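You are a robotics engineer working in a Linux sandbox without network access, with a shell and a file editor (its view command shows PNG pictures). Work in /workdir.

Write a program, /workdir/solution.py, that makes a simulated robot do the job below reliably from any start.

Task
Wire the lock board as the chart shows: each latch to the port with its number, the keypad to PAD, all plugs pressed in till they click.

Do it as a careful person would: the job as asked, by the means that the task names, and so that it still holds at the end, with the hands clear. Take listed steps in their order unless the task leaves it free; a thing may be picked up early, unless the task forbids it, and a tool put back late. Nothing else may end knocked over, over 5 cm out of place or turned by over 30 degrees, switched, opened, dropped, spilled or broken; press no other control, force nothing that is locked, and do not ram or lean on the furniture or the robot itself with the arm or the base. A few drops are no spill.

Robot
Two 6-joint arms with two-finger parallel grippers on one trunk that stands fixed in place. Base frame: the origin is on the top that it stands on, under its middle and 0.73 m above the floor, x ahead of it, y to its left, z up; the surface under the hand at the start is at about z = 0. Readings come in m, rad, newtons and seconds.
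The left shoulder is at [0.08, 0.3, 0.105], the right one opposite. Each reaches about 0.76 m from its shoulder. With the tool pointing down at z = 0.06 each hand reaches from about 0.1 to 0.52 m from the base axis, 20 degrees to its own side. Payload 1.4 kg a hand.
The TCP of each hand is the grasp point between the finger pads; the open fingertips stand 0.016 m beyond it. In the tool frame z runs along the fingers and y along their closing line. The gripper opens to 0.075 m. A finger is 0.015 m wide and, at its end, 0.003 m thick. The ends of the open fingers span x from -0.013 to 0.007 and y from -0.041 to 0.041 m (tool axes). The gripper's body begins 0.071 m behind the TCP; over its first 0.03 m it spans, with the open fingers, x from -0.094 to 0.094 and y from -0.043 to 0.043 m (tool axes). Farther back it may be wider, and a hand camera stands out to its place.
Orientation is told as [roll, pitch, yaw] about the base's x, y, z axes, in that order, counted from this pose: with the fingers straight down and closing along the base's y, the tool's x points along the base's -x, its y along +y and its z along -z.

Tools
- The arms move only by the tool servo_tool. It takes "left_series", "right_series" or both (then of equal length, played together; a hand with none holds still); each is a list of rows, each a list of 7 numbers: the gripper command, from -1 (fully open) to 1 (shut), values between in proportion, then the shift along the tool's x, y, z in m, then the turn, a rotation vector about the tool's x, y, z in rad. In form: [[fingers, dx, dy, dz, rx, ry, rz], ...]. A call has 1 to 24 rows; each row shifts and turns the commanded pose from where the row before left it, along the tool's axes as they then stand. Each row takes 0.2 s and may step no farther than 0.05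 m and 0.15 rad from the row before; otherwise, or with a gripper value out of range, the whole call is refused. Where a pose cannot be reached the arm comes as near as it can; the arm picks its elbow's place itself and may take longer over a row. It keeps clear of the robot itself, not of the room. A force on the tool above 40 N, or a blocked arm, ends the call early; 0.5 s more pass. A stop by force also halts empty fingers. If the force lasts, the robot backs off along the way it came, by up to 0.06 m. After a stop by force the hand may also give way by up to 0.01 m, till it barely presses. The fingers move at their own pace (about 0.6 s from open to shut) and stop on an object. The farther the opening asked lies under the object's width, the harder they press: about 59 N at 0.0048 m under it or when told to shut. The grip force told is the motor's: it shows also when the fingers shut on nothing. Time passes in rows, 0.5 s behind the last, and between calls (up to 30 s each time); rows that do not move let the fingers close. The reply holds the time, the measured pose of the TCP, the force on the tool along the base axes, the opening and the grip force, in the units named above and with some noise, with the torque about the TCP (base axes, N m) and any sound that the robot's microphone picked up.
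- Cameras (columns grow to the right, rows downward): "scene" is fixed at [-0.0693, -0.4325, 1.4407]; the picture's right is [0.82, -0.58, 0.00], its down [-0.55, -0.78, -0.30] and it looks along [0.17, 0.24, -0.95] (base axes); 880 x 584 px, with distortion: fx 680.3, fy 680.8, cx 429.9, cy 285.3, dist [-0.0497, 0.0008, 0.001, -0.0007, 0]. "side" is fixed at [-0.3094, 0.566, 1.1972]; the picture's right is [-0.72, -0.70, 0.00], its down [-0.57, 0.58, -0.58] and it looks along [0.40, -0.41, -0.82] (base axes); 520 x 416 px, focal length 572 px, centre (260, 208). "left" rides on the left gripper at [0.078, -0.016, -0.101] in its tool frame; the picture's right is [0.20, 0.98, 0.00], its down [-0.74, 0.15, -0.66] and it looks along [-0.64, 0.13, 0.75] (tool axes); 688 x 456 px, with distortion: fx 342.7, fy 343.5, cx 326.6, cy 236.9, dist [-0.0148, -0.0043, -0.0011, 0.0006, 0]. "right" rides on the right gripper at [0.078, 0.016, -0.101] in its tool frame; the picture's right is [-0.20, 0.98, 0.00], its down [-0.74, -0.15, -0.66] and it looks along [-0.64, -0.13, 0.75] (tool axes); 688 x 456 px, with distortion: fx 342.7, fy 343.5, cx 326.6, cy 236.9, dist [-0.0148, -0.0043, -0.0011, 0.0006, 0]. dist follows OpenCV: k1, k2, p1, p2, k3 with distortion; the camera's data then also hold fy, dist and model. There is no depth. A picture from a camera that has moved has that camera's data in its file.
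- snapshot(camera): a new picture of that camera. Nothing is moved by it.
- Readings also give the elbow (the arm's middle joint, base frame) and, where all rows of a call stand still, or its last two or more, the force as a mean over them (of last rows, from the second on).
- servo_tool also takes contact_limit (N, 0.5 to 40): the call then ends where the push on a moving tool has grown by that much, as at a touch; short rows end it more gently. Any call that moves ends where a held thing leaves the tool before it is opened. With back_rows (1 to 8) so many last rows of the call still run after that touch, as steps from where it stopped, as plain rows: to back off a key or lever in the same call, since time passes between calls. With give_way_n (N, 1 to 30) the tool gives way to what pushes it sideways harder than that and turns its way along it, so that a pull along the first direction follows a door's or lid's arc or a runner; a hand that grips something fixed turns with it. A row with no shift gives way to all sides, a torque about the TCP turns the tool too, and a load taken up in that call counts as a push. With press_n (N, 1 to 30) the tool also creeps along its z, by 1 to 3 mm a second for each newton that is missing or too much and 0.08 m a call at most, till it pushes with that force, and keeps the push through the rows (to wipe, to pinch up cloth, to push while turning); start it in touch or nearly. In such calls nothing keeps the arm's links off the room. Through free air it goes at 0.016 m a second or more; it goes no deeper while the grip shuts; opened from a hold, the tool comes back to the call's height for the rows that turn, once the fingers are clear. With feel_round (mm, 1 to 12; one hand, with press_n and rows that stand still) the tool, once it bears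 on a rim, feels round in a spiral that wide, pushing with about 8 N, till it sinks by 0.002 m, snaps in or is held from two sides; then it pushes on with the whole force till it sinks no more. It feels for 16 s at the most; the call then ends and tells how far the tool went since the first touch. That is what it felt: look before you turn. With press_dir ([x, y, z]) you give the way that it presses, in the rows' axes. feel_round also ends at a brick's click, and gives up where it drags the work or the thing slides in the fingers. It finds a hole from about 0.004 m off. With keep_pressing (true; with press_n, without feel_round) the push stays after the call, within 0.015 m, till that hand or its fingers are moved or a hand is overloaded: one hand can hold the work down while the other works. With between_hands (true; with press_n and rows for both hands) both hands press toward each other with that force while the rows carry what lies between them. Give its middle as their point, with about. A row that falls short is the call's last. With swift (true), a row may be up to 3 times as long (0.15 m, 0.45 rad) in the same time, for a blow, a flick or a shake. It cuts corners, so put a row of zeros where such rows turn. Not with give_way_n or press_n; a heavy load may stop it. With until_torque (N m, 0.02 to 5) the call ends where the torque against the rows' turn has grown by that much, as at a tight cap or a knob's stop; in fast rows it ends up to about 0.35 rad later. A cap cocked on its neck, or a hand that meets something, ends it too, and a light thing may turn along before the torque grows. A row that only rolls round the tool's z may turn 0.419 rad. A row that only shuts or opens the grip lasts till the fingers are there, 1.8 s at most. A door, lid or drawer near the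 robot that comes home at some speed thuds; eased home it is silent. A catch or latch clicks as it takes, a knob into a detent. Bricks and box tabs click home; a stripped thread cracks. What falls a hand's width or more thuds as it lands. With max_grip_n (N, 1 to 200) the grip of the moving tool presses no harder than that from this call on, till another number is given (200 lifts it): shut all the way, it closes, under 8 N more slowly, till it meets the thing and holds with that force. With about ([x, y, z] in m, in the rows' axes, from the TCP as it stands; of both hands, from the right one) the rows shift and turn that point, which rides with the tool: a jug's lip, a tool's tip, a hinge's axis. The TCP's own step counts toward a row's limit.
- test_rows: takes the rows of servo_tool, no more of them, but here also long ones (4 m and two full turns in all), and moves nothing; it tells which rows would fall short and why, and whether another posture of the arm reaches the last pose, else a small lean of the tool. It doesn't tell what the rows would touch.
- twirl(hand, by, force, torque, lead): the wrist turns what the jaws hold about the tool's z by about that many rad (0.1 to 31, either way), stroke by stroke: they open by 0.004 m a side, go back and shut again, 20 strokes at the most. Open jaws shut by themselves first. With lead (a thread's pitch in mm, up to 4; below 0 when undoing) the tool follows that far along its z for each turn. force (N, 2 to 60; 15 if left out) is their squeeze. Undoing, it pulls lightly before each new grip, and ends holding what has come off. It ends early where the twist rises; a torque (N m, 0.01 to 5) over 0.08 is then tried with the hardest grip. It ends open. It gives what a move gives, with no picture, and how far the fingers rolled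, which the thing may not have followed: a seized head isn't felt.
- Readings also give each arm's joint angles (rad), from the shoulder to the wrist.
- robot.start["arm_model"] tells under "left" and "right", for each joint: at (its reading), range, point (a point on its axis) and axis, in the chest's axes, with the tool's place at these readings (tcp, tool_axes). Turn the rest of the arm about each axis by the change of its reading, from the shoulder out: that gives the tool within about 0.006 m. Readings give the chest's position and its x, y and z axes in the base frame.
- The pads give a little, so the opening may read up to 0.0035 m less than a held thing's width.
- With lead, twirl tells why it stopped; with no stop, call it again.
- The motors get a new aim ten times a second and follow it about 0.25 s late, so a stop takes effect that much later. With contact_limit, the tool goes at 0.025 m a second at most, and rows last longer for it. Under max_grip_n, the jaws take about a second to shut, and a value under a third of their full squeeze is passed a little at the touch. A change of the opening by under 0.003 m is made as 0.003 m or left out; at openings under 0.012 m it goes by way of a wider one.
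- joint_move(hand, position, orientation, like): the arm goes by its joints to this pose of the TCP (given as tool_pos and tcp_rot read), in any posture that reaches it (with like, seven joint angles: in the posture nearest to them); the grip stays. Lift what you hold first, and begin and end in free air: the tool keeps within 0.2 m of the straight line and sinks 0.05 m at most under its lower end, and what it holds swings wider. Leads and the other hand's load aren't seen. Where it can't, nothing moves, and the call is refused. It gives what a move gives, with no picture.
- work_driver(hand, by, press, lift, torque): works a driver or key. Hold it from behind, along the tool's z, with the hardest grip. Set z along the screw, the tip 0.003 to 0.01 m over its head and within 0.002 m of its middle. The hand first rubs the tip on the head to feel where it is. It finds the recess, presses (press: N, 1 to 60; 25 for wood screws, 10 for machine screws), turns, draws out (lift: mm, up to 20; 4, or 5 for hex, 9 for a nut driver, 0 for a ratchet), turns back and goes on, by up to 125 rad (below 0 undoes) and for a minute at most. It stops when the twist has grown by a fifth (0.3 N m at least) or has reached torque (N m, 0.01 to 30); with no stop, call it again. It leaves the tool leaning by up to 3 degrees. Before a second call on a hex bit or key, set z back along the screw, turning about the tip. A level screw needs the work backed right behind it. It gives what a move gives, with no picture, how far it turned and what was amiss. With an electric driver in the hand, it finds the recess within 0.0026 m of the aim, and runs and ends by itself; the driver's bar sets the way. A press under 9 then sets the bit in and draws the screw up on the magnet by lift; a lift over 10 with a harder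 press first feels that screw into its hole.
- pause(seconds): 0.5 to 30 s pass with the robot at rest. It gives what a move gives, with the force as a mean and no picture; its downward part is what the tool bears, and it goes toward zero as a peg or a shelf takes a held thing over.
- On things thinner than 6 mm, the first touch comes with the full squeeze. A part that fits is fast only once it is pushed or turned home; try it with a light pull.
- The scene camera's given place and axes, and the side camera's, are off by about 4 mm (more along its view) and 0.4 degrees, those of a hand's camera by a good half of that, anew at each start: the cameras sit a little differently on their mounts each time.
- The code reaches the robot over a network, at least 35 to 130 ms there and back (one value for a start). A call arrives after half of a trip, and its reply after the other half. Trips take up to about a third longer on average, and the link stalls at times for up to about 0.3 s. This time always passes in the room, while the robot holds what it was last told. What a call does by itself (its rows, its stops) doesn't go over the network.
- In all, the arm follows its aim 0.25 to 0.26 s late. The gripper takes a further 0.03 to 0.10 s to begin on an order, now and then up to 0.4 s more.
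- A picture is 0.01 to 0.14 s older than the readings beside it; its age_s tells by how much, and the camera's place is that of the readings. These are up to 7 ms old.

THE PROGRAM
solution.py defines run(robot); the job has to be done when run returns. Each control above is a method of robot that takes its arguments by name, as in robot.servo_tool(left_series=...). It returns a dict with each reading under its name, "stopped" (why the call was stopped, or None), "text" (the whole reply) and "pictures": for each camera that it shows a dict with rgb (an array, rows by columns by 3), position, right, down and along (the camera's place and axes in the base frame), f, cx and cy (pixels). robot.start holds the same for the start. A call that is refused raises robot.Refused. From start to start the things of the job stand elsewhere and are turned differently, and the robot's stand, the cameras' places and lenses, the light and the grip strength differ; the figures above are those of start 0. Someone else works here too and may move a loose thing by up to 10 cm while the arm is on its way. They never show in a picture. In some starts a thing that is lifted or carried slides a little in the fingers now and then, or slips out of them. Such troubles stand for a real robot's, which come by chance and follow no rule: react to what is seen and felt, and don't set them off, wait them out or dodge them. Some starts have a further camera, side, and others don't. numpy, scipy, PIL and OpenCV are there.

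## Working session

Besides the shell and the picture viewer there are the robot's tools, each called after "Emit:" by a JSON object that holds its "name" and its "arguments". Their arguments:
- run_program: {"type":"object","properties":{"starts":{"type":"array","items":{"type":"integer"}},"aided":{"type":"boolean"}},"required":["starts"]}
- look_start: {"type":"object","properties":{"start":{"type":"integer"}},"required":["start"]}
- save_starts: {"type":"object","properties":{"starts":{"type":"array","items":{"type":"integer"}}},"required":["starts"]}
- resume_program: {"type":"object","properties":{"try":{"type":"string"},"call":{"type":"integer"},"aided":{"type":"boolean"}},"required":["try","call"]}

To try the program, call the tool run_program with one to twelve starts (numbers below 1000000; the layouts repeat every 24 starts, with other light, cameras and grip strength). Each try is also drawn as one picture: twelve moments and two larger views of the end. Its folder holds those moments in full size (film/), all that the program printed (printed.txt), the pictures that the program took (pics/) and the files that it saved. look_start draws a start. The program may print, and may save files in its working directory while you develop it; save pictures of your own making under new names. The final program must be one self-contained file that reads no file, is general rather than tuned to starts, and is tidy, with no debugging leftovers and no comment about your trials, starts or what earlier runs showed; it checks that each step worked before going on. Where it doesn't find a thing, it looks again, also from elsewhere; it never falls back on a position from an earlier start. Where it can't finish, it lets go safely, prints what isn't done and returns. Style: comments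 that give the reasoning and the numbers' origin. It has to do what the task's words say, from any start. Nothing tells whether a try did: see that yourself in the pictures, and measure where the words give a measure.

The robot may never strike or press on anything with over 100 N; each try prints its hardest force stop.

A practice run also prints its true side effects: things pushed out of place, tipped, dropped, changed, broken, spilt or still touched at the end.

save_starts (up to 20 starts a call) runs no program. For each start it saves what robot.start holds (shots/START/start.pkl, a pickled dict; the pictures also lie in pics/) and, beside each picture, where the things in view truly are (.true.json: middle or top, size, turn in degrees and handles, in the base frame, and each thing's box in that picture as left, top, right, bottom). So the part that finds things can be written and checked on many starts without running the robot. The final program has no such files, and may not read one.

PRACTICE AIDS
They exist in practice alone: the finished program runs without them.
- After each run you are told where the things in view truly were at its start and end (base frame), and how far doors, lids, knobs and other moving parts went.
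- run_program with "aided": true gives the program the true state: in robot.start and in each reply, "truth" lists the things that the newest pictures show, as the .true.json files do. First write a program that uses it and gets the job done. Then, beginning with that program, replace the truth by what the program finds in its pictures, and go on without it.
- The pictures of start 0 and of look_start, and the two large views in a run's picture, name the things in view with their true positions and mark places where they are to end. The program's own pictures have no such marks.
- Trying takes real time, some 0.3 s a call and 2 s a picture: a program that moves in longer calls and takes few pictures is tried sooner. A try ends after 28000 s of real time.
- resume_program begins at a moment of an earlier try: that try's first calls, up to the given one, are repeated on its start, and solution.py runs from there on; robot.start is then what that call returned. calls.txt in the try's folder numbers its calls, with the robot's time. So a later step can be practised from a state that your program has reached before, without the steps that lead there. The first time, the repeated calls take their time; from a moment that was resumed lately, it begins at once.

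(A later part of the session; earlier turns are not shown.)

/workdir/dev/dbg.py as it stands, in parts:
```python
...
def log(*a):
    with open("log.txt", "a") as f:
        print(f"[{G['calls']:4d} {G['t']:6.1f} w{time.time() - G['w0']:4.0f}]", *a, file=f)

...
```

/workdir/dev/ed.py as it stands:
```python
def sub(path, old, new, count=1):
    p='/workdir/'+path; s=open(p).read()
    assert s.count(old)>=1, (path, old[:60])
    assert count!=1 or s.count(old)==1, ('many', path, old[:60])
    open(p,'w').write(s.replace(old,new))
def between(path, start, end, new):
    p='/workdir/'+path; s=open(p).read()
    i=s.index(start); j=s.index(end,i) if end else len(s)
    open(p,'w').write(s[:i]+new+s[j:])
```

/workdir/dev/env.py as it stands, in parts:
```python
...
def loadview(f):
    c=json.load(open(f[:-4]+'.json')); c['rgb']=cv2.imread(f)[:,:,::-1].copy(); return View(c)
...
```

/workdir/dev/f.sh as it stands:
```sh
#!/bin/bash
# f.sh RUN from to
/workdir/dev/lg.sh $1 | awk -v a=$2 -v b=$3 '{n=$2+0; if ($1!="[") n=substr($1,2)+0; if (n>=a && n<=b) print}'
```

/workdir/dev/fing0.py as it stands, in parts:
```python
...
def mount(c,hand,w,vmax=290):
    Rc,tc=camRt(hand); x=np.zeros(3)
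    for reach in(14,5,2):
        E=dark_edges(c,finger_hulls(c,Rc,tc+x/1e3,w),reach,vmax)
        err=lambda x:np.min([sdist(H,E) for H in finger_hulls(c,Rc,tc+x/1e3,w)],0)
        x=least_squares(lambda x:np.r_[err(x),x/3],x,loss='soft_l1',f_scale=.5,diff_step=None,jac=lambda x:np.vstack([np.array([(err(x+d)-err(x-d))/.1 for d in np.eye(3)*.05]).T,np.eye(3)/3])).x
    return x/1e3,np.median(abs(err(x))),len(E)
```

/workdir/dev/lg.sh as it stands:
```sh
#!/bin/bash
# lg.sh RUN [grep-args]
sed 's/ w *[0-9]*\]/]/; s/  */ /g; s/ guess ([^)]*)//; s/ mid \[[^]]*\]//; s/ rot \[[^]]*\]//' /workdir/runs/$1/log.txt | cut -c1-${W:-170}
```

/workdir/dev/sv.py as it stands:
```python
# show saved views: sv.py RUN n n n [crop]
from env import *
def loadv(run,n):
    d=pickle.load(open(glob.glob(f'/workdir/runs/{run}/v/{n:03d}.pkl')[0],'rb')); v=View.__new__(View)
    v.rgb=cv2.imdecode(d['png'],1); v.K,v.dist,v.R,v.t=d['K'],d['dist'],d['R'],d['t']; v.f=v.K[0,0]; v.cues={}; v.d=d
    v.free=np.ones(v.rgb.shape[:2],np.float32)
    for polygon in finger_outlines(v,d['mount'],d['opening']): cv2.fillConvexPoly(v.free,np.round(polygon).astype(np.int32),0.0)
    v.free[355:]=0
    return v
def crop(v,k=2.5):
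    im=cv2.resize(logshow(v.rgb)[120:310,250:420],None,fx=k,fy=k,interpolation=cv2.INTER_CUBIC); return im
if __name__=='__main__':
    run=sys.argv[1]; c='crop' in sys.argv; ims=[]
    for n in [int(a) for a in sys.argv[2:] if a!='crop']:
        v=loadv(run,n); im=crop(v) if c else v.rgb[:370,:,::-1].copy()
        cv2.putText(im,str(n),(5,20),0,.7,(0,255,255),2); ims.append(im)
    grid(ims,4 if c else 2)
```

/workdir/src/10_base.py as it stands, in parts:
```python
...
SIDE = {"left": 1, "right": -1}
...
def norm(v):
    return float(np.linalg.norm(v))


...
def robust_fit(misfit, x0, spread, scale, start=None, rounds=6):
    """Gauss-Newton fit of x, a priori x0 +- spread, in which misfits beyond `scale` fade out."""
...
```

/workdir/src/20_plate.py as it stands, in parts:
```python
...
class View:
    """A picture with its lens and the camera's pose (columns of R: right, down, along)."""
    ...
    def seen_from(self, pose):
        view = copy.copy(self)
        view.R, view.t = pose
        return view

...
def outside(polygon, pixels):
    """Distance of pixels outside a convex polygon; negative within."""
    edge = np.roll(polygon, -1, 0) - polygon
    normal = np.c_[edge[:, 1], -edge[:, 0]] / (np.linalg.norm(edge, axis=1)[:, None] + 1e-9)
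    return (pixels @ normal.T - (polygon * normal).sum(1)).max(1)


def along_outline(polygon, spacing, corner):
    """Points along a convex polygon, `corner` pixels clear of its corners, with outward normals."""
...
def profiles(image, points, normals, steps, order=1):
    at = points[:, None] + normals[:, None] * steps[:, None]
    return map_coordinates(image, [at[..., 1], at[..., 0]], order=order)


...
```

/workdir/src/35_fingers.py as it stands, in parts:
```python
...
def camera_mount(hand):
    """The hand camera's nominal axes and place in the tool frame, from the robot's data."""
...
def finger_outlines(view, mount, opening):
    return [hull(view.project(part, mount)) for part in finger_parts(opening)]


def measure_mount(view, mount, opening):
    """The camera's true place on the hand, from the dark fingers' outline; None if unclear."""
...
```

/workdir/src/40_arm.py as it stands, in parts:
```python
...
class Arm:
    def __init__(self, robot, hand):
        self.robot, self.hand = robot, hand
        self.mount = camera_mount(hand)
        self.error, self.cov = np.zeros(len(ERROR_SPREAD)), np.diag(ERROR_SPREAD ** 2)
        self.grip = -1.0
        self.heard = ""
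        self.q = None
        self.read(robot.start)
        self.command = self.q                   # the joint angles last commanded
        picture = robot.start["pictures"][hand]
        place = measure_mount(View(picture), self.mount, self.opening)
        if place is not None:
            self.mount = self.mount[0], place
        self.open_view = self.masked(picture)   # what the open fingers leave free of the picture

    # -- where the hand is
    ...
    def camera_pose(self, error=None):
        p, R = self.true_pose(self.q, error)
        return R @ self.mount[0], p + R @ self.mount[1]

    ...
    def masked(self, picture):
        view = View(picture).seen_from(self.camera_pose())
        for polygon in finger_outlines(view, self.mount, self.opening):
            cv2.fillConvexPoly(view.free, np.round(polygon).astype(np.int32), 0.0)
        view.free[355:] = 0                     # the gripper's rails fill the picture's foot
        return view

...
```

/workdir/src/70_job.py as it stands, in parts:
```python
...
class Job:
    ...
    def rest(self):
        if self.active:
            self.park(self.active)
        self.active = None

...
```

View /workdir/dev/t.png

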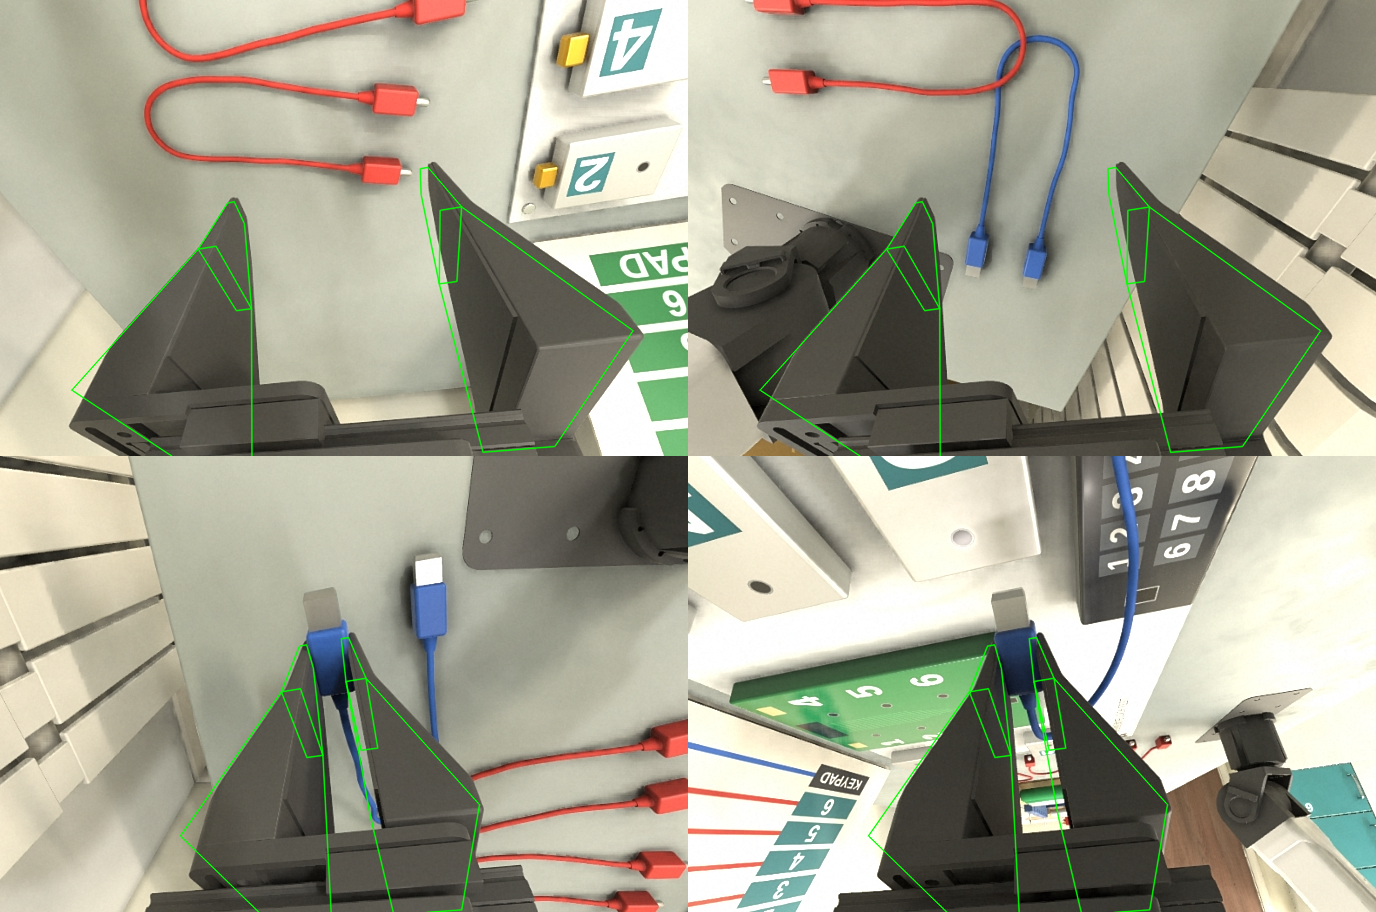

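```bash
cd /workdir/dev; cat > t1.py <<'E'
from sv import *
def mm(view, mount, opening, a, b, c):
    grey = cv2.GaussianBlur(view.rgb.astype(np.float32).max(2), (0, 0), 0.6)
    R, place = mount
    for reach in (14, 5, 2):
        outlines = finger_outlines(view, (R, place), opening)
        points, normals = (np.vstack(a) for a in zip(*(along_outline(o, 2.0, 1.0) for o in outlines)))
        keep = (np.min([outside(o, points + normals) for o in outlines], 0) > 0.5) & (points[:, 1] < 290)
        steps = np.arange(-reach - 3, reach + 3.1, 0.5)
        edges = []
        P=profiles(grey, points[keep], normals[keep], steps)
        level=np.median(P.min(1))
        for point, normal, v in zip(points[keep], normals[keep], P):
            rise = np.where(v[:-4] < (a*level+30 if a else 85), np.log(v[4:] + 5) - np.log(v[:-4] + 5), 0)
            i = rise[3:-4].argmax() + 5
            if v[i + 5] > b * v[i - 5] + c:
                dark = 1 - np.clip((v[i - 4:i + 5] - v[i - 5]) / (v[i + 5] - v[i - 5]), 0, 1)
                edges.append(point + normal * (steps[i - 4] - 0.25 + 0.5 * dark.sum()))
        if len(edges) < 100:
            return None,len(edges),9,level
        def misfit(place):
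            return np.min([outside(o, np.array(edges)) for o in finger_outlines(view, (R, place), opening)], 0)
        place = robust_fit(misfit, mount[1], [0.003] * 3, 0.25 * reach, place)
    return place*1000,len(edges),np.median(np.abs(misfit(place))),level
np.set_printoptions(precision=1)
import os
out=[]
for f in sorted(glob.glob('../shots/*/pics/*_left.png')+glob.glob('../shots/*/pics/*_right.png')+glob.glob('../runs/038*/pics/000_[lr]*.png')):
    h='left' if 'left' in f else 'right'; v=loadview(f)
    a=mm(v,camera_mount(h),0.0752,0,1.6,10); b=mm(v,camera_mount(h),0.0752,1.4,1.3,10)
    out.append((f,a,b))
    if a[0] is None or b[0] is None or norm(a[0]-b[0])>0.25 or b[2]>0.4: print(f,a,b)
print(np.percentile([o[2][3] for o in out],[0,10,50,90,100]),np.percentile([o[2][1] for o in out],[0,10,50,90,100]),np.percentile([o[2][2] for o in out],[0,10,50,90,100])*10)
for run in ('038_start42','038_start36','038_start38','038_start34'):
  for h in SIDE:
    rs=[]
    for n in range(1,150):
        try: v=loadv(run,n)
        except Exception: break
        if v.d['opening']>0.07 and v.d['hand']==h and len(rs)<14: rs.append(mm(v,camera_mount(h),v.d['opening'],1.4,1.3,10)+(v.d['mount'][1]*1000,))
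    ok=[r for r in rs if r[0] is not None and r[2]<0.6]
    if ok: print(run,h,len(ok),len(rs),np.median([r[0] for r in ok],0),np.std([r[0] for r in ok],0)*10,ok[0][4])
E
python3 t1.py
```

```text
../runs/038_start38/pics/000_right.png (array([  77.1,   14.3, -102.1]), 235, np.float64(0.29957882668489333), np.float32(46.193466)) (array([  76.9,   14.4, -102. ]), 273, np.float64(0.32875488313163714), np.float32(46.170197))
../runs/038_start42/pics/000_right.png (None, 39, 9, np.float32(88.944565)) (array([  75.8,   13.7, -100.2]), 280, np.float64(0.21258946854720762), np.float32(90.06468))
../shots/10/pics/000_right.png (array([  83.5,   17.2, -104.3]), 213, np.float64(0.2758834674376658), np.float32(43.193752)) (array([  83.6,   17.2, -104.7]), 239, np.float64(0.3308126536389864), np.float32(43.228683))
../shots/105/pics/000_right.png (array([  77.1,   14.2, -102.2]), 203, np.float64(0.3286293114840504), np.float32(47.982018)) (array([  77.2,   14.2, -102.5]), 253, np.float64(0.380042751080623), np.float32(48.051937))
../shots/119/pics/000_right.png (array([  80.2,   17.4, -107.7]), 227, np.float64(0.10573794582053608), np.float32(60.46144)) (array([  80.3,   17.4, -108. ]), 272, np.float64(0.1613348991565573), np.float32(60.453957))
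../shots/14/pics/000_left.png (array([  77.2,  -17.2, -100.5]), 233, np.float64(0.4264076538768222), np.float32(42.15128)) (array([  77.2,  -17.2, -100.5]), 237, np.float64(0.43160433344286275), np.float32(42.14903))
../shots/20/pics/000_right.png (array([  79.3,   16.3, -102.3]), 207, np.float64(0.15252389805959865), np.float32(40.165962)) (array([  79.4,   16.3, -102.7]), 242, np.float64(0.15059653736808087), np.float32(40.226204))
../shots/5/pics/000_left.png (array([ 76.7, -16.3, -97.6]), 181, np.float64(0.12154521500934834), np.float32(53.648167)) (array([ 76.8, -16.4, -97.9]), 233, np.float64(0.16533062662605857), np.float32(53.682434))
../shots/6/pics/000_left.png (array([  76.7,  -16.5, -103.5]), 247, np.float64(0.42563734445690216), np.float32(62.622665)) (array([  76.8,  -16.4, -103.6]), 267, np.float64(0.40745403509492917), np.float32(62.652473))
[34.1 40.2 47.7 60.2 90.1] [206.  229.  252.5 272.5 287. ] [0.8 1.1 1.6 3.3 4.3]
038_start42 left 6 6 [  78.6  -16.9 -101.5] [0.1 0.1 0.7] [  78.6  -16.9 -101.6]
038_start42 right 14 14 [  75.6   13.7 -100. ] [0.4 0.2 0.8] [  78.2   16.2 -101.3]
038_start36 left 14 14 [  78.8  -16.8 -102.3] [0.6 0.3 1.5] [  78.8  -16.8 -102.2]
038_start36 right 13 13 [ 78.8  14.5 -97.6] [0.6 0.2 1.2] [ 78.7  14.5 -97.6]
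038_start38 left 14 14 [  82.7  -17.7 -105.8] [1.5 0.2 3.4] [  82.7  -17.7 -105.8]
038_start38 right 6 6 [  76.7   14.4 -101.7] [0.3 0.2 0.7] [  76.9   14.3 -101.8]
038_start34 left 14 14 [ 78.5 -12.7 -98.7] [1.5 0.9 4. ] [ 78.6 -12.7 -98.8]
038_start34 right 14 14 [  79.9   18.9 -101.9] [0.9 0.4 1.3] [  80.    19.  -102.1]
```

```bash
cd /workdir/dev; cat > e.py <<'E'
from ed import *
sub('src/35_fingers.py','''        edges = []
        for point, normal, v in zip(points[keep], normals[keep], profiles(grey, points[keep], normals[keep], steps)):
            rise = np.where(v[:-4] < 85, np.log(v[4:] + 5) - np.log(v[:-4] + 5), 0)
            i = rise[3:-4].argmax() + 5
            if v[i + 5] > 1.6 * v[i - 5] + 10:''','''        across, edges = profiles(grey, points[keep], normals[keep], steps), []
        # The fingers' grey level goes with the exposure, and their lit faces are lighter than the rest.
        lit = 1.4 * np.median(across.min(1)) + 25
        for point, normal, v in zip(points[keep], normals[keep], across):
            rise = np.where(v[:-4] < lit, np.log(v[4:] + 5) - np.log(v[:-4] + 5), 0)
            i = rise[3:-4].argmax() + 5
            if v[i + 5] > 1.45 * v[i - 5] + 10:''')
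sub('src/40_arm.py','''        self.mount = camera_mount(hand)
''','''        self.mount, self.mount_measured = camera_mount(hand), False
''')
sub('src/40_arm.py','''        picture = robot.start["pictures"][hand]
        place = measure_mount(View(picture), self.mount, self.opening)
        if place is not None:
            self.mount = self.mount[0], place
        self.open_view = self.masked(picture)   # what the open fingers leave free of the picture
''','''        self.open_view = self.masked(robot.start["pictures"][hand])     # what the open fingers leave free
''')
sub('src/40_arm.py','''        view = View(picture).seen_from(self.camera_pose())
''','''        """The picture as a View from the camera's true place, with the hand's own parts masked."""
        if not self.mount_measured and self.opening > 0.03:
            place = measure_mount(View(picture), self.mount, self.opening)
            if place is not None:
                self.mount, self.mount_measured = (self.mount[0], place), True
        view = View(picture).seen_from(self.camera_pose())
''')
E
python3 e.py; cd ..; W=150 dev/lg.sh 038_start36 | grep "CONNECT\|RECOVER\|!! .*stopped s\|pop\|LAY\|TURN\|INSERT\|bad grip\| END" | sed 's/<run_path>.Setback: //' | cut -c1-140
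```

```text
[ 3 6.1] === CONNECT blue keypad PAD
[ 19 34.4] TURN (x2.8 y-0.2 z11.0 a72) -> 25 at [-112. -132. 18.] way [ 0. -1. 0.] tilts [-20.3 -20. ]
[ 34 56.2] INSERT keypad (x-2.5 y-0.0 z15.2 a34) facing 270
[ 45 70.5] === CONNECT blue PAD keypad
[ 50 80.1] END b[ -8.3 -227.2 17.2] hd-61 tl66 y0.8 q0.76
[ 57 101.3] RECOVER the plug is no longer where it was
[ 60 105.1] === CONNECT blue PAD keypad
[ 64 116.2] END b[ -4.4 -225.9 14.2] hd-69 tl73 y0.5 q0.88
[ 64 116.2] LAYOUT keypad PAD
[ 64 116.2] LAYING [-260. -190. 2.]
[ 75 144.4] !! servo_tool heard pop stopped None
[ 80 154.1] INSERT keypad (x-3.6 y-0.1 z8.2 a17) facing 270
[ 100 183.9] === CONNECT blue PAD keypad
[ 104 190.8] END b[-237.4 -152.4 8.7] hd-131 tl89 y0.0 q0.90
[ 114 209.0] TURN (x0.1 y0.1 z8.0 a66) -> 25 at [-80. -70. 18.] way [0. 1. 0.] tilts [-20. -20.]
[ 131 229.9] INSERT PAD (x-3.6 y-0.0 z10.1 a27) facing 90
[ 142 244.5] === CONNECT red latch 2 port 2
[ 160 286.8] TURN (x-0.5 y-0.0 z9.9 a53) -> 25 at [ -4. -132. 18.] way [ 0. -1. 0.] tilts [-20. -20.]
[ 182 314.2] INSERT latch 2 (x-9.5 y0.1 z13.3 a29) facing 195
[ 193 330.3] === CONNECT red port 2 latch 2
[ 200 349.6] END r[ -7.6 -235.6 8.4] hd-169 tl89 y0.0 q0.80
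[ 200 349.6] LAYOUT latch 2 port 2
[ 200 349.6] LAYING [-20. -10. 18.]
[ 210 377.4] !! servo_tool heard pop stopped None
[ 215 386.1] INSERT latch 2 (x-2.0 y-0.1 z7.6 a22 n) facing 180
[ 226 402.9] === CONNECT red port 2 latch 2
[ 231 410.9] END r[ 41.1 -93.2 9.5] hd141 tl90 y1.0 q0.93
[ 243 429.8] bad grip 0.0 2.2033898305084748e-05
[ 243 429.8] RECOVER the fingers hold no plug by its body
[ 246 433.3] === CONNECT red port 2 latch 2
[ 252 447.3] END r[ 50.5 -86.8 9.5] hd135 tl90 y0.0 q0.94
[ 262 463.5] TURN (x10.1 y-0.1 z15.4 a88) -> 25 at [ 25. -70. 18.] way [0. 1. 0.] tilts [-36.4 -20. ]
[ 273 474.9] INSERT port 2 (x2.7 y-0.0 z20.9 a41) facing 120
[ 284 489.9] === CONNECT red latch 4 port 4
[ 295 514.2] TURN (x-0.3 y-0.0 z9.9 a54) -> 25 at [ -32. -132. 18.] way [ 0. -1. 0.] tilts [-20. -20.]
[ 308 531.4] INSERT latch 4 (x-6.8 y-0.0 z13.1 a33) facing 285
[ 319 545.4] === CONNECT red port 4 latch 4
[ 323 550.7] END r[ -42.9 -234.1 10.6] hd-126 tl75 y1.0 q0.92
[ 335 573.5] TURN (x-1.5 y-0.1 z19.1 a64) -> 25 at [ 25. -70. 18.] way [0. 1. 0.] tilts [-20. -20.]
[ 342 584.1] INSERT port 4 (x-8.6 y-0.2 z20.3 a26) facing 120
[ 355 601.1] === CONNECT red latch 6 port 6
[ 357 606.6] RECOVER the plug is no longer where it was
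[ 360 609.9] === CONNECT red latch 6 port 6
[ 370 627.5] TURN (x7.2 y-0.3 z10.0 a81) -> 25 at [ -84. -132. 18.] way [ 0. -1. 0.] tilts [-28.9 -20. ]
[ 389 652.4] INSERT latch 6 (x-3.4 y-0.0 z19.4 a28) facing 195
[ 400 668.0] === CONNECT red port 6 latch 6
[ 404 675.0] END r[ 67.9 -230.7 15.8] hd-87 tl129 y0.6 q0.88
[ 404 675.0] LAYOUT latch 6 port 6
[ 404 675.0] LAYING [-40. -30. 18.]
[ 414 704.0] !! servo_tool heard pop stopped None
[ 419 713.0] INSERT latch 6 (x-3.6 y-0.1 z7.6 a19 n) facing 240
[ 430 730.3] === CONNECT red port 6 latch 6
[ 434 739.4] END r[25.5 42.7 27.1] hd19 tl88 y1.0 q0.71
[ 437 748.9] RECOVER the plug is no longer where it was
[ 440 752.3] === CONNECT red port 6 latch 6
[ 447 766.5] END r[25.6 48.7 26.5] hd18 tl89 y0.0 q0.89
[ 457 779.9] TURN (x6.4 y0.6 z21.0 a72) -> 25 at [-25. -70. 18.] way [0. 1. 0.] tilts [-20. -20.]
[ 464 789.3] INSERT port 6 (x0.4 y0.1 z25.3 a40) facing 180
[ 476 809.0] !! servo_tool heard None stopped stopped in row 5 (left hand): the force on the tool passed its limit at 41 N (the readings are
[ 486 822.5] !! servo_tool heard None stopped stopped in row 6 (left hand): the force on the tool passed its limit at 43 N (the readings are
[ 498 839.4] !! servo_tool heard None stopped stopped in row 6 (left hand): the force on the tool passed its limit at 45 N (the readings are
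[ 501 842.7] RECOVER the plug does not click into port 6
[ 507 853.4] === CONNECT red port 6 latch 6
[ 507 853.4] LAYOUT latch 6 port 6
[ 507 853.4] LAYING [-40. -30. 18.]
[ 517 887.7] !! servo_tool heard pop stopped None
[ 522 898.0] INSERT latch 6 (x-4.5 y-0.0 z8.5 a16) facing 195
[ 533 916.1] === CONNECT red port 6 latch 6
[ 537 920.6] END r[ 21. -20.8 26.8] hd109 tl90 y0.0 q0.74
[ 544 936.8] bad grip 0.027 0.02801186440677966
[ 544 936.8] RECOVER the fingers hold no plug by its body
[ 547 940.7] === CONNECT red port 6 latch 6
[ 551 946.2] END r[ 19.2 -17. 28.2] hd111 tl89 y0.0 q0.69
[ 559 963.3] bad grip 0.0162 0.017213559322033896
[ 559 963.3] RECOVER the fingers hold no plug by its body
[ 562 966.9] === CONNECT red port 6 latch 6
[ 570 983.7] END r[ 17.2 -13. 29.6] hd125 tl83 y0.9 q0.73
[ 578 1000.7] bad grip 0.0162 0.017091525423728812
[ 578 1000.7] RECOVER the fingers hold no plug by its body
[ 579 1001.9] === CONNECT red port 6 latch 6
[ 579 1001.9] LAYOUT latch 6 port 6
[ 579 1001.9] LAYING [-40. -30. 18.]
[ 591 1040.6] !! servo_tool heard pop stopped None
[ 597 1053.1] INSERT latch 6 (x-3.3 y-0.1 z7.8 a18 n) facing 240
[ 608 1070.9] === CONNECT red port 6 latch 6
[ 612 1080.0] END r[-36.1 41.4 26.6] hd29 tl90 y0.0 q0.85
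[ 621 1101.9] bad grip 0.0148 0.015816949152542375
[ 621 1101.9] RECOVER the fingers hold no plug by its body
[ 624 1105.5] === CONNECT red port 6 latch 6
[ 628 1113.2] END r[-23.5 44.6 25.9] hd30 tl90 y0.1 q0.86
[ 636 1131.2] bad grip 0.0 0.0007220338983050848
[ 636 1131.2] RECOVER (last) the fingers hold no plug by its body
[ 636 1131.2] END seated ['keypad', 'PAD', 'latch 2', 'port 2', 'latch 4', 'port 4', 'latch 6']
```

View /workdir/runs/038_start36/film.png

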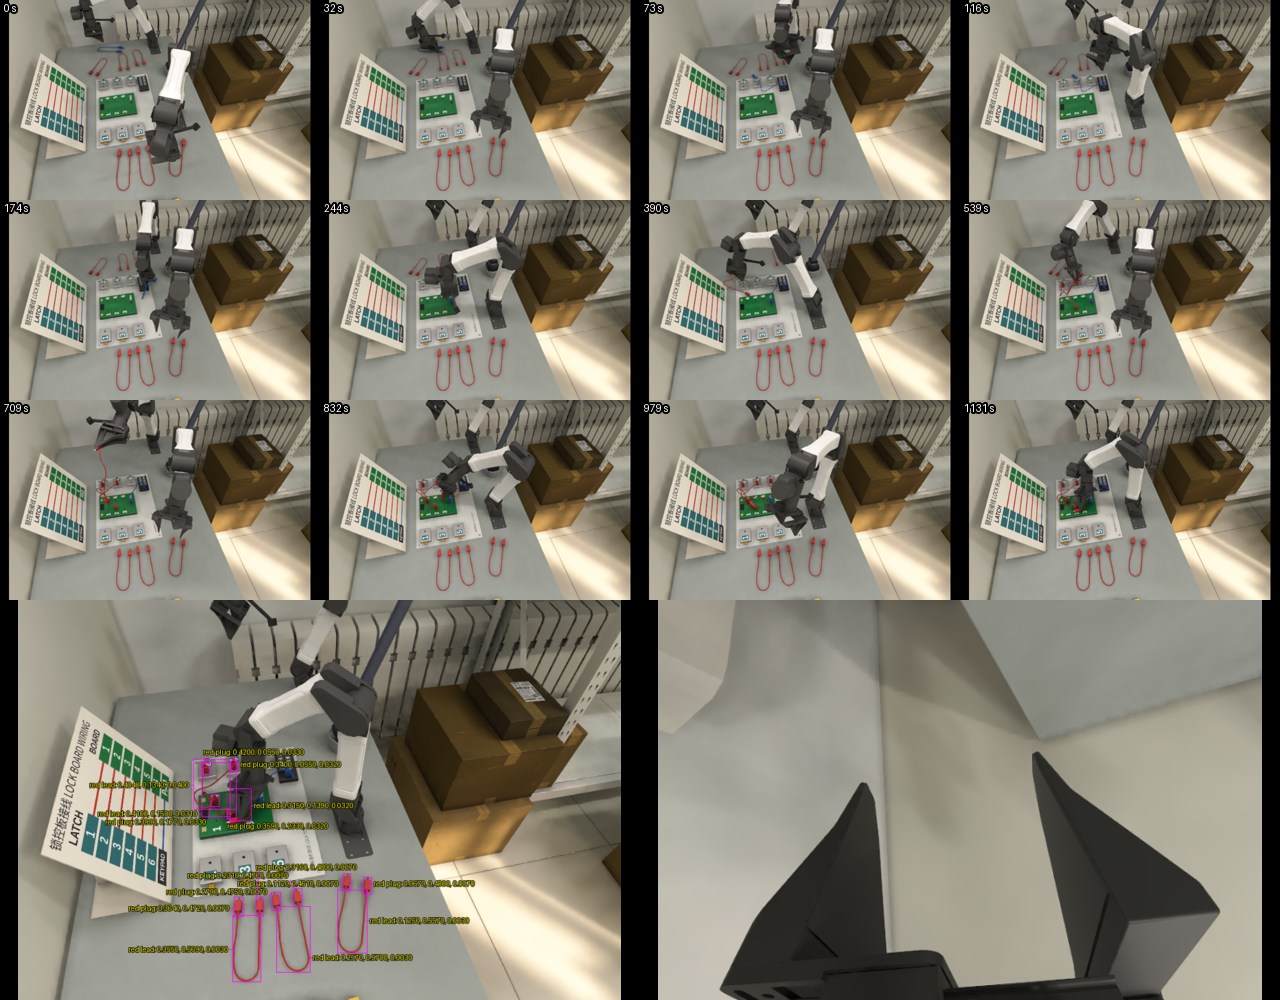

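```bash
cd /workdir; W=190 dev/f.sh 038_start36 226 262 | grep -v "cp source" | cut -c1-170;  W=190 dev/f.sh 038_start36 404 404 | cut -c1-150; W=190 dev/f.sh 038_start36 608 636 | grep -v "cp source" | cut -c1-170
```

```text
[ 226 402.9] === CONNECT red port 2 latch 2
[ 229 409.2] v62 left [ 6.3 -100.6 155.1] f30 t29 r-1 marks 16 d[-0.9 -0.5 -0.6] 
[ 229 409.2] plugs (0.2s) r[ 139.1 -294.4 8. ] hd63 tl90 y0.0 q0.95; r[ 41. -93.1 10.4] hd141 tl90 y1.0 q0.94; r[ 96.8 -272.5 8. ] hd63 tl90 y0.0 q0.94
[ 231 410.9] v63 left [ -35.9 -119.7 184.5] f30 t45 r0 marks 21 d[-0. 0.3 -1. ] 
[ 231 410.9] plugs (0.4s) r[ 96.3 -273.3 8.2] hd64 tl90 y0.0 q0.94; r[ 41.1 -93.2 9.5] hd141 tl90 y1.0 q0.93; r[ 138.7 -295.2 8.1] hd64 tl90 y0.0 q0.92
[ 231 410.9] trace [ 41.1 -93.2 9.5] 0.33; [ 96.3 -273.3 8.2] 23.90; [ 138.7 -295.2 8.1] 25.56; last [ 70.9 -114.9 -1.5] zmax 95
[ 231 410.9] END r[ 41.1 -93.2 9.5] hd141 tl90 y1.0 q0.93
[ 231 410.9] best of 1: 11.9 r[ 41.1 -93.2 9.5] hd141 tl90 y1.0 q0.93 left [ 42.8 -94.5 20.2] f141 t-5 r-0
[ 233 420.0] v64 left [ 41.3 -91.6 76. ] f140 t-5 r1 marks 11 d[-0.2 -1.7 1.5] 
[ 233 420.0] track r[ 41.7 -93.3 8.5] hd141 tl90 y1.0 q0.85 
[ 233 420.0] grasp 11.9 [ 43. -94.8 19.2] f141 t-5 r2 (x3.0 y0.0 z10.5 a95) 0.023
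[ 235 422.1] v65 left [ 46.1 -95.8 42.9] f141 t-7 r2 marks 10 d[1.1 1. 0.4] 
[ 235 422.1] track r[ 41.8 -93.2 8.7] hd141 tl90 y1.0 q0.80 
[ 237 423.1] v66 left [ 46.4 -92.7 39.7] f141 t-6 r2 marks 10 d[ 0.8 -0. -0. ] 
[ 237 423.1] track r[ 41.8 -93.2 8.7] hd141 tl90 y1.0 q0.78 
[ 239 424.2] v67 left [ 44.8 -91.9 38.1] f141 t-6 r2 marks 10 d[ 0.4 0.6 -0. ] 
[ 239 424.2] track r[ 41.1 -92. 11.7] hd141 tl92 y1.0 q0.84 
[ 241 426.3] settled off [4.7 0. 8.4]
[ 243 429.8] bad grip 0.0 2.2033898305084748e-05
[ 243 429.8] RECOVER <run_path>.Setback: the fingers hold no plug by its body
[ 246 433.3] === CONNECT red port 2 latch 2
[ 248 437.7] v68 left [ 7. -101.8 155.1] f30 t30 r-0 marks 16 d[-1.1 0. -0.7] 
[ 248 437.7] plugs (0.2s) r[ 139.1 -294.4 8.1] hd63 tl90 y0.0 q0.96; r[ 96.8 -272.5 8.1] hd63 tl90 y0.0 q0.95; r[ 51.2 -86.9 8.8] hd134 tl90 y0.0 q0.94
[ 250 439.4] v69 left [ -35.2 -122.3 182. ] f30 t45 r0 marks 21 d[ 0.1 -0.3 -1.1] 
[ 250 439.4] plugs (0.3s) r[ 138.9 -295.5 7.9] hd64 tl90 y0.0 q0.94; r[ 96.4 -273.4 8. ] hd64 tl90 y0.0 q0.93; r[ 51. -86.9 9.4] hd134 tl90 y0.0 q0.91
[ 250 439.4] trace [ 51. -86.9 9.4] 4.64; [ 138.9 -295.5 7.9] 24.76; [ 96.4 -273.4 8. ] 29.66; last [ -88.6 -257.9 174.2] zmax 180
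[ 252 447.3] v70 left [ -96.5 -162.2 138.2] f120 t-15 r1 marks 10 d[-0.9 -0.5 -0.1] 
[ 252 447.3] plugs (0.4s) r[-153.4 -318.2 7.7] hd93 tl90 y0.0 q0.94; r[ 50.5 -86.8 9.5] hd135 tl90 y0.0 q0.94; r[ 128.6 -293.5 13.1] hd109 tl114 y0.3 q0.90; r[ 94.8 -272.
[ 252 447.3] trace [ 94.8 -272.5 8.3] 1.83; [ 50.5 -86.8 9.5] 3.88; [ 138.9 -295.5 7.9] 6.54; last [ 27.5 -375.3 33. ] zmax 94
[ 252 447.3] END r[ 50.5 -86.8 9.5] hd135 tl90 y0.0 q0.94
[ 252 447.3] best of 1: 15.2 r[ 50.5 -86.8 9.5] hd135 tl90 y0.0 q0.94 left [ 51.4 -88.8 20.2] f121 t-5 r1
[ 254 454.6] v71 left [ 48.5 -82.6 76.3] f121 t-4 r1 marks 8 d[-0.3 -1.8 0.5] 
[ 254 454.6] track r[ 51.2 -87. 8.4] hd135 tl89 y0.0 q0.91 
[ 254 454.6] grasp 13.9 [ 52. -88.7 19.2] f121 t-6 r1 (x3.0 y0.0 z10.5 a95) 0.032
[ 256 456.4] v72 left [ 53.6 -86.2 39.5] f121 t-6 r2 marks 8 d[0.5 0.7 0.6] 
[ 256 456.4] track r[ 51.3 -87.2 8.2] hd134 tl89 y0.0 q0.86 
[ 258 458.6] settled off [ 6.7 -2.8 5.9]
[ 262 463.5] v73 left [ 56.3 -97. 65.2] f120 t-8 r1 marks 6 d[-0.2 -0.9 0.3] 
[ 262 463.5] held (x10.1 y-0.1 z15.4 a88) q0.67 span 15.0 tip [ 41.6 -71.2 45. ] 
[ 262 463.5] TURN (x10.1 y-0.1 z15.4 a88) -> 25 at [ 25. -70. 18.] way [0. 1. 0.] tilts [-36.4 -20. ]
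[ 404 675.0] v112 right [ -76.5 -199.8 205.9] f-0 t30 r0 marks 28 d[-0.6 -1.2 -0.7] 
[ 404 675.0] plugs (0.2s) r[ 67.9 -230.7 15.8] hd-87 tl129 y0.6 q0.88
[ 404 675.0] trace [ 67.9 -230.7 15.8] 0.70; last [ 55.8 -208.5 21.3] zmax 95
[ 404 675.0] END r[ 67.9 -230.7 15.8] hd-87 tl129 y0.6 q0.88
[ 404 675.0] best of 1: 22.9 r[ 67.9 -230.7 15.8] hd-87 tl129 y0.6 q0.88 left [ 62. -222. 20.8] f104 t-33 r36
[ 404 675.0] LAYOUT latch 6 port 6
[ 404 675.0] best of 1: 1.5 r[ -98. -150. 31.] hd0 tl0 y0.0 q1.00 right [ -97. -153.6 39.9] f-75 t-15 r0
[ 404 675.0] hang [-260. -230. 2.] True
[ 404 675.0] best of 1: 9.6 r[-260. -230. 9.] hd-154 tl90 y0.0 q1.00 left [-253.9 -227. 17.4] f-154 t25 r0
[ 404 675.0] hang [-220. -290. 2.] True
[ 404 675.0] best of 1: 10.3 r[-220. -290. 9.] hd-131 tl90 y0.0 q1.00 left [-215.5 -284.9 17.4] f-131 t25 r0
[ 404 675.0] hang [-180. -250. 2.] True
[ 404 675.0] best of 1: 9.4 r[-180. -250. 9.] hd-129 tl90 y0.0 q1.00 left [-176.9 -246.2 16.5] f-129 t15 r0
[ 404 675.0] hang [-160. -310. 2.] True
[ 404 675.0] best of 1: 11.0 r[-160. -310. 9.] hd-111 tl90 y0.0 q1.00 right [-158.2 -305.4 16.5] f-111 t15 r0
[ 404 675.0] hang [-120. -270. 2.] True
[ 404 675.0] best of 1: 10.9 r[-120. -270. 9.] hd-100 tl90 y0.0 q1.00 right [-119.1 -265.1 16.5] f-100 t15 r0
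[ 404 675.0] hang [-100. -330. 2.] True
[ 404 675.0] best of 1: 10.6 r[-100. -330. 9.] hd-91 tl90 y0.0 q1.00 right [ -99.9 -325. 16.5] f-91 t15 r0
[ 404 675.0] hang [ -60. -290. 2.] True
[ 404 675.0] best of 1: 10.0 r[ -60. -290. 9.] hd-75 tl90 y0.0 q1.00 right [ -61.3 -285.2 16.5] f-75 t15 r0
[ 404 675.0] hang [-40. -30. 18.] True
[ 404 675.0] best of 1: 7.5 r[-40. -30. 25.] hd64 tl90 y0.0 q1.00 left [-42.4 -34.9 34.4] f64 t15 r0
[ 404 675.0] LAYING [-40. -30. 18.]
[ 608 1070.9] === CONNECT red port 6 latch 6
[ 610 1075.4] v167 right [-120.8 -97.9 157.8] f0 t30 r0 marks 19 d[-0.4 -0.9 -0.8] 
[ 610 1075.4] plugs (0.1s) r[-36.1 44.6 26.1] hd28 tl90 y0.0 q0.88
[ 612 1080.0] v168 right [ -79.5 -209.7 169.4] f-89 t-29 r-0 marks 24 d[-0.4 0.6 0.3] 
[ 612 1080.0] plugs (0.2s) r[-36.1 41.4 26.6] hd29 tl90 y0.0 q0.85
[ 612 1080.0] trace [-36.1 41.4 26.6] 1.02; last [-68.9 23. 23.9] zmax 96
[ 612 1080.0] END r[-36.1 41.4 26.6] hd29 tl90 y0.0 q0.85
[ 612 1080.0] best of 1: 9.6 r[-36.1 41.4 26.6] hd29 tl90 y0.0 q0.85 left [-44.3 36.8 36.3] f39 t44 r10
[ 616 1095.3] v169 left [-78.5 20.8 73.3] f39 t44 r9 marks 12 d[-0.2 2.3 -0.8] 
[ 616 1095.3] track r[-36.1 45.5 25.5] hd29 tl90 y0.0 q0.92 
[ 616 1095.3] grasp 9.3 [-43.7 40.9 35.7] f40 t34 r8 (x1.5 y0.0 z13.5 a55) 0.032
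[ 618 1097.1] v170 left [-51.8 33.3 51.8] f40 t34 r8 marks 12 d[ 0.2 -1.5 -0.2] 
[ 618 1097.1] track r[-35.6 45.5 24. ] hd29 tl90 y0.0 q0.93 
[ 619 1098.7] settled off [-0.1 -1.1 1.9]
[ 621 1101.9] bad grip 0.0148 0.015816949152542375
[ 621 1101.9] RECOVER <run_path>.Setback: the fingers hold no plug by its body
[ 624 1105.5] === CONNECT red port 6 latch 6
[ 626 1107.7] v171 left [-146.6 -83.9 137.2] f-0 t45 r-2 marks 15 d[-0.6 2.3 -2.2] 
[ 626 1107.7] plugs (0.1s) r[-23.5 44.6 25.9] hd30 tl90 y0.1 q0.86
[ 628 1113.2] v172 left [-98.4 -50.2 154. ] f120 t-15 r-0 marks 21 d[-0.3 -1.5 0.3] 
[ 628 1113.2] plugs (0.1s) 
[ 628 1113.2] trace [-23.5 44.6 25.9] 5.52; last [-103.2 -134.6 67.5] zmax 180
[ 628 1113.2] END r[-23.5 44.6 25.9] hd30 tl90 y0.1 q0.86
[ 628 1113.2] best of 1: 11.8 r[-23.5 44.6 25.9] hd30 tl90 y0.1 q0.86 left [-27. 40.5 35.3] f57 t15 r4
[ 630 1120.0] v173 left [-38.9 32.2 88.9] f57 t14 r3 marks 11 d[-0.2 -1.3 0.4] 
[ 630 1120.0] track r[-23.2 45.2 26.9] hd30 tl89 y0.1 q0.88 
[ 630 1120.0] grasp 10.8 [-26.5 40.9 36.3] f57 t15 r2 (x2.9 y0.0 z10.5 a75) 0.032
[ 632 1122.1] v174 left [-29.1 36.6 53.6] f57 t15 r3 marks 10 d[ 0.1 -0.3 0.1] 
[ 632 1122.1] track r[-23.1 45.2 26.4] hd30 tl89 y0.1 q0.89 
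[ 634 1124.4] settled off [ 0.3 -2.7 9.8]
[ 636 1131.2] bad grip 0.0 0.0007220338983050848
[ 636 1131.2] RECOVER (last) <run_path>.Setback: the fingers hold no plug by its body
[ 636 1131.2] END seated ['keypad', 'PAD', 'latch 2', 'port 2', 'latch 4', 'port 4', 'latch 6']
```

```bash
cd /workdir/dev; python3 sv.py 038_start36 63 67 167 170 173 174
```

```text
(no output)
```

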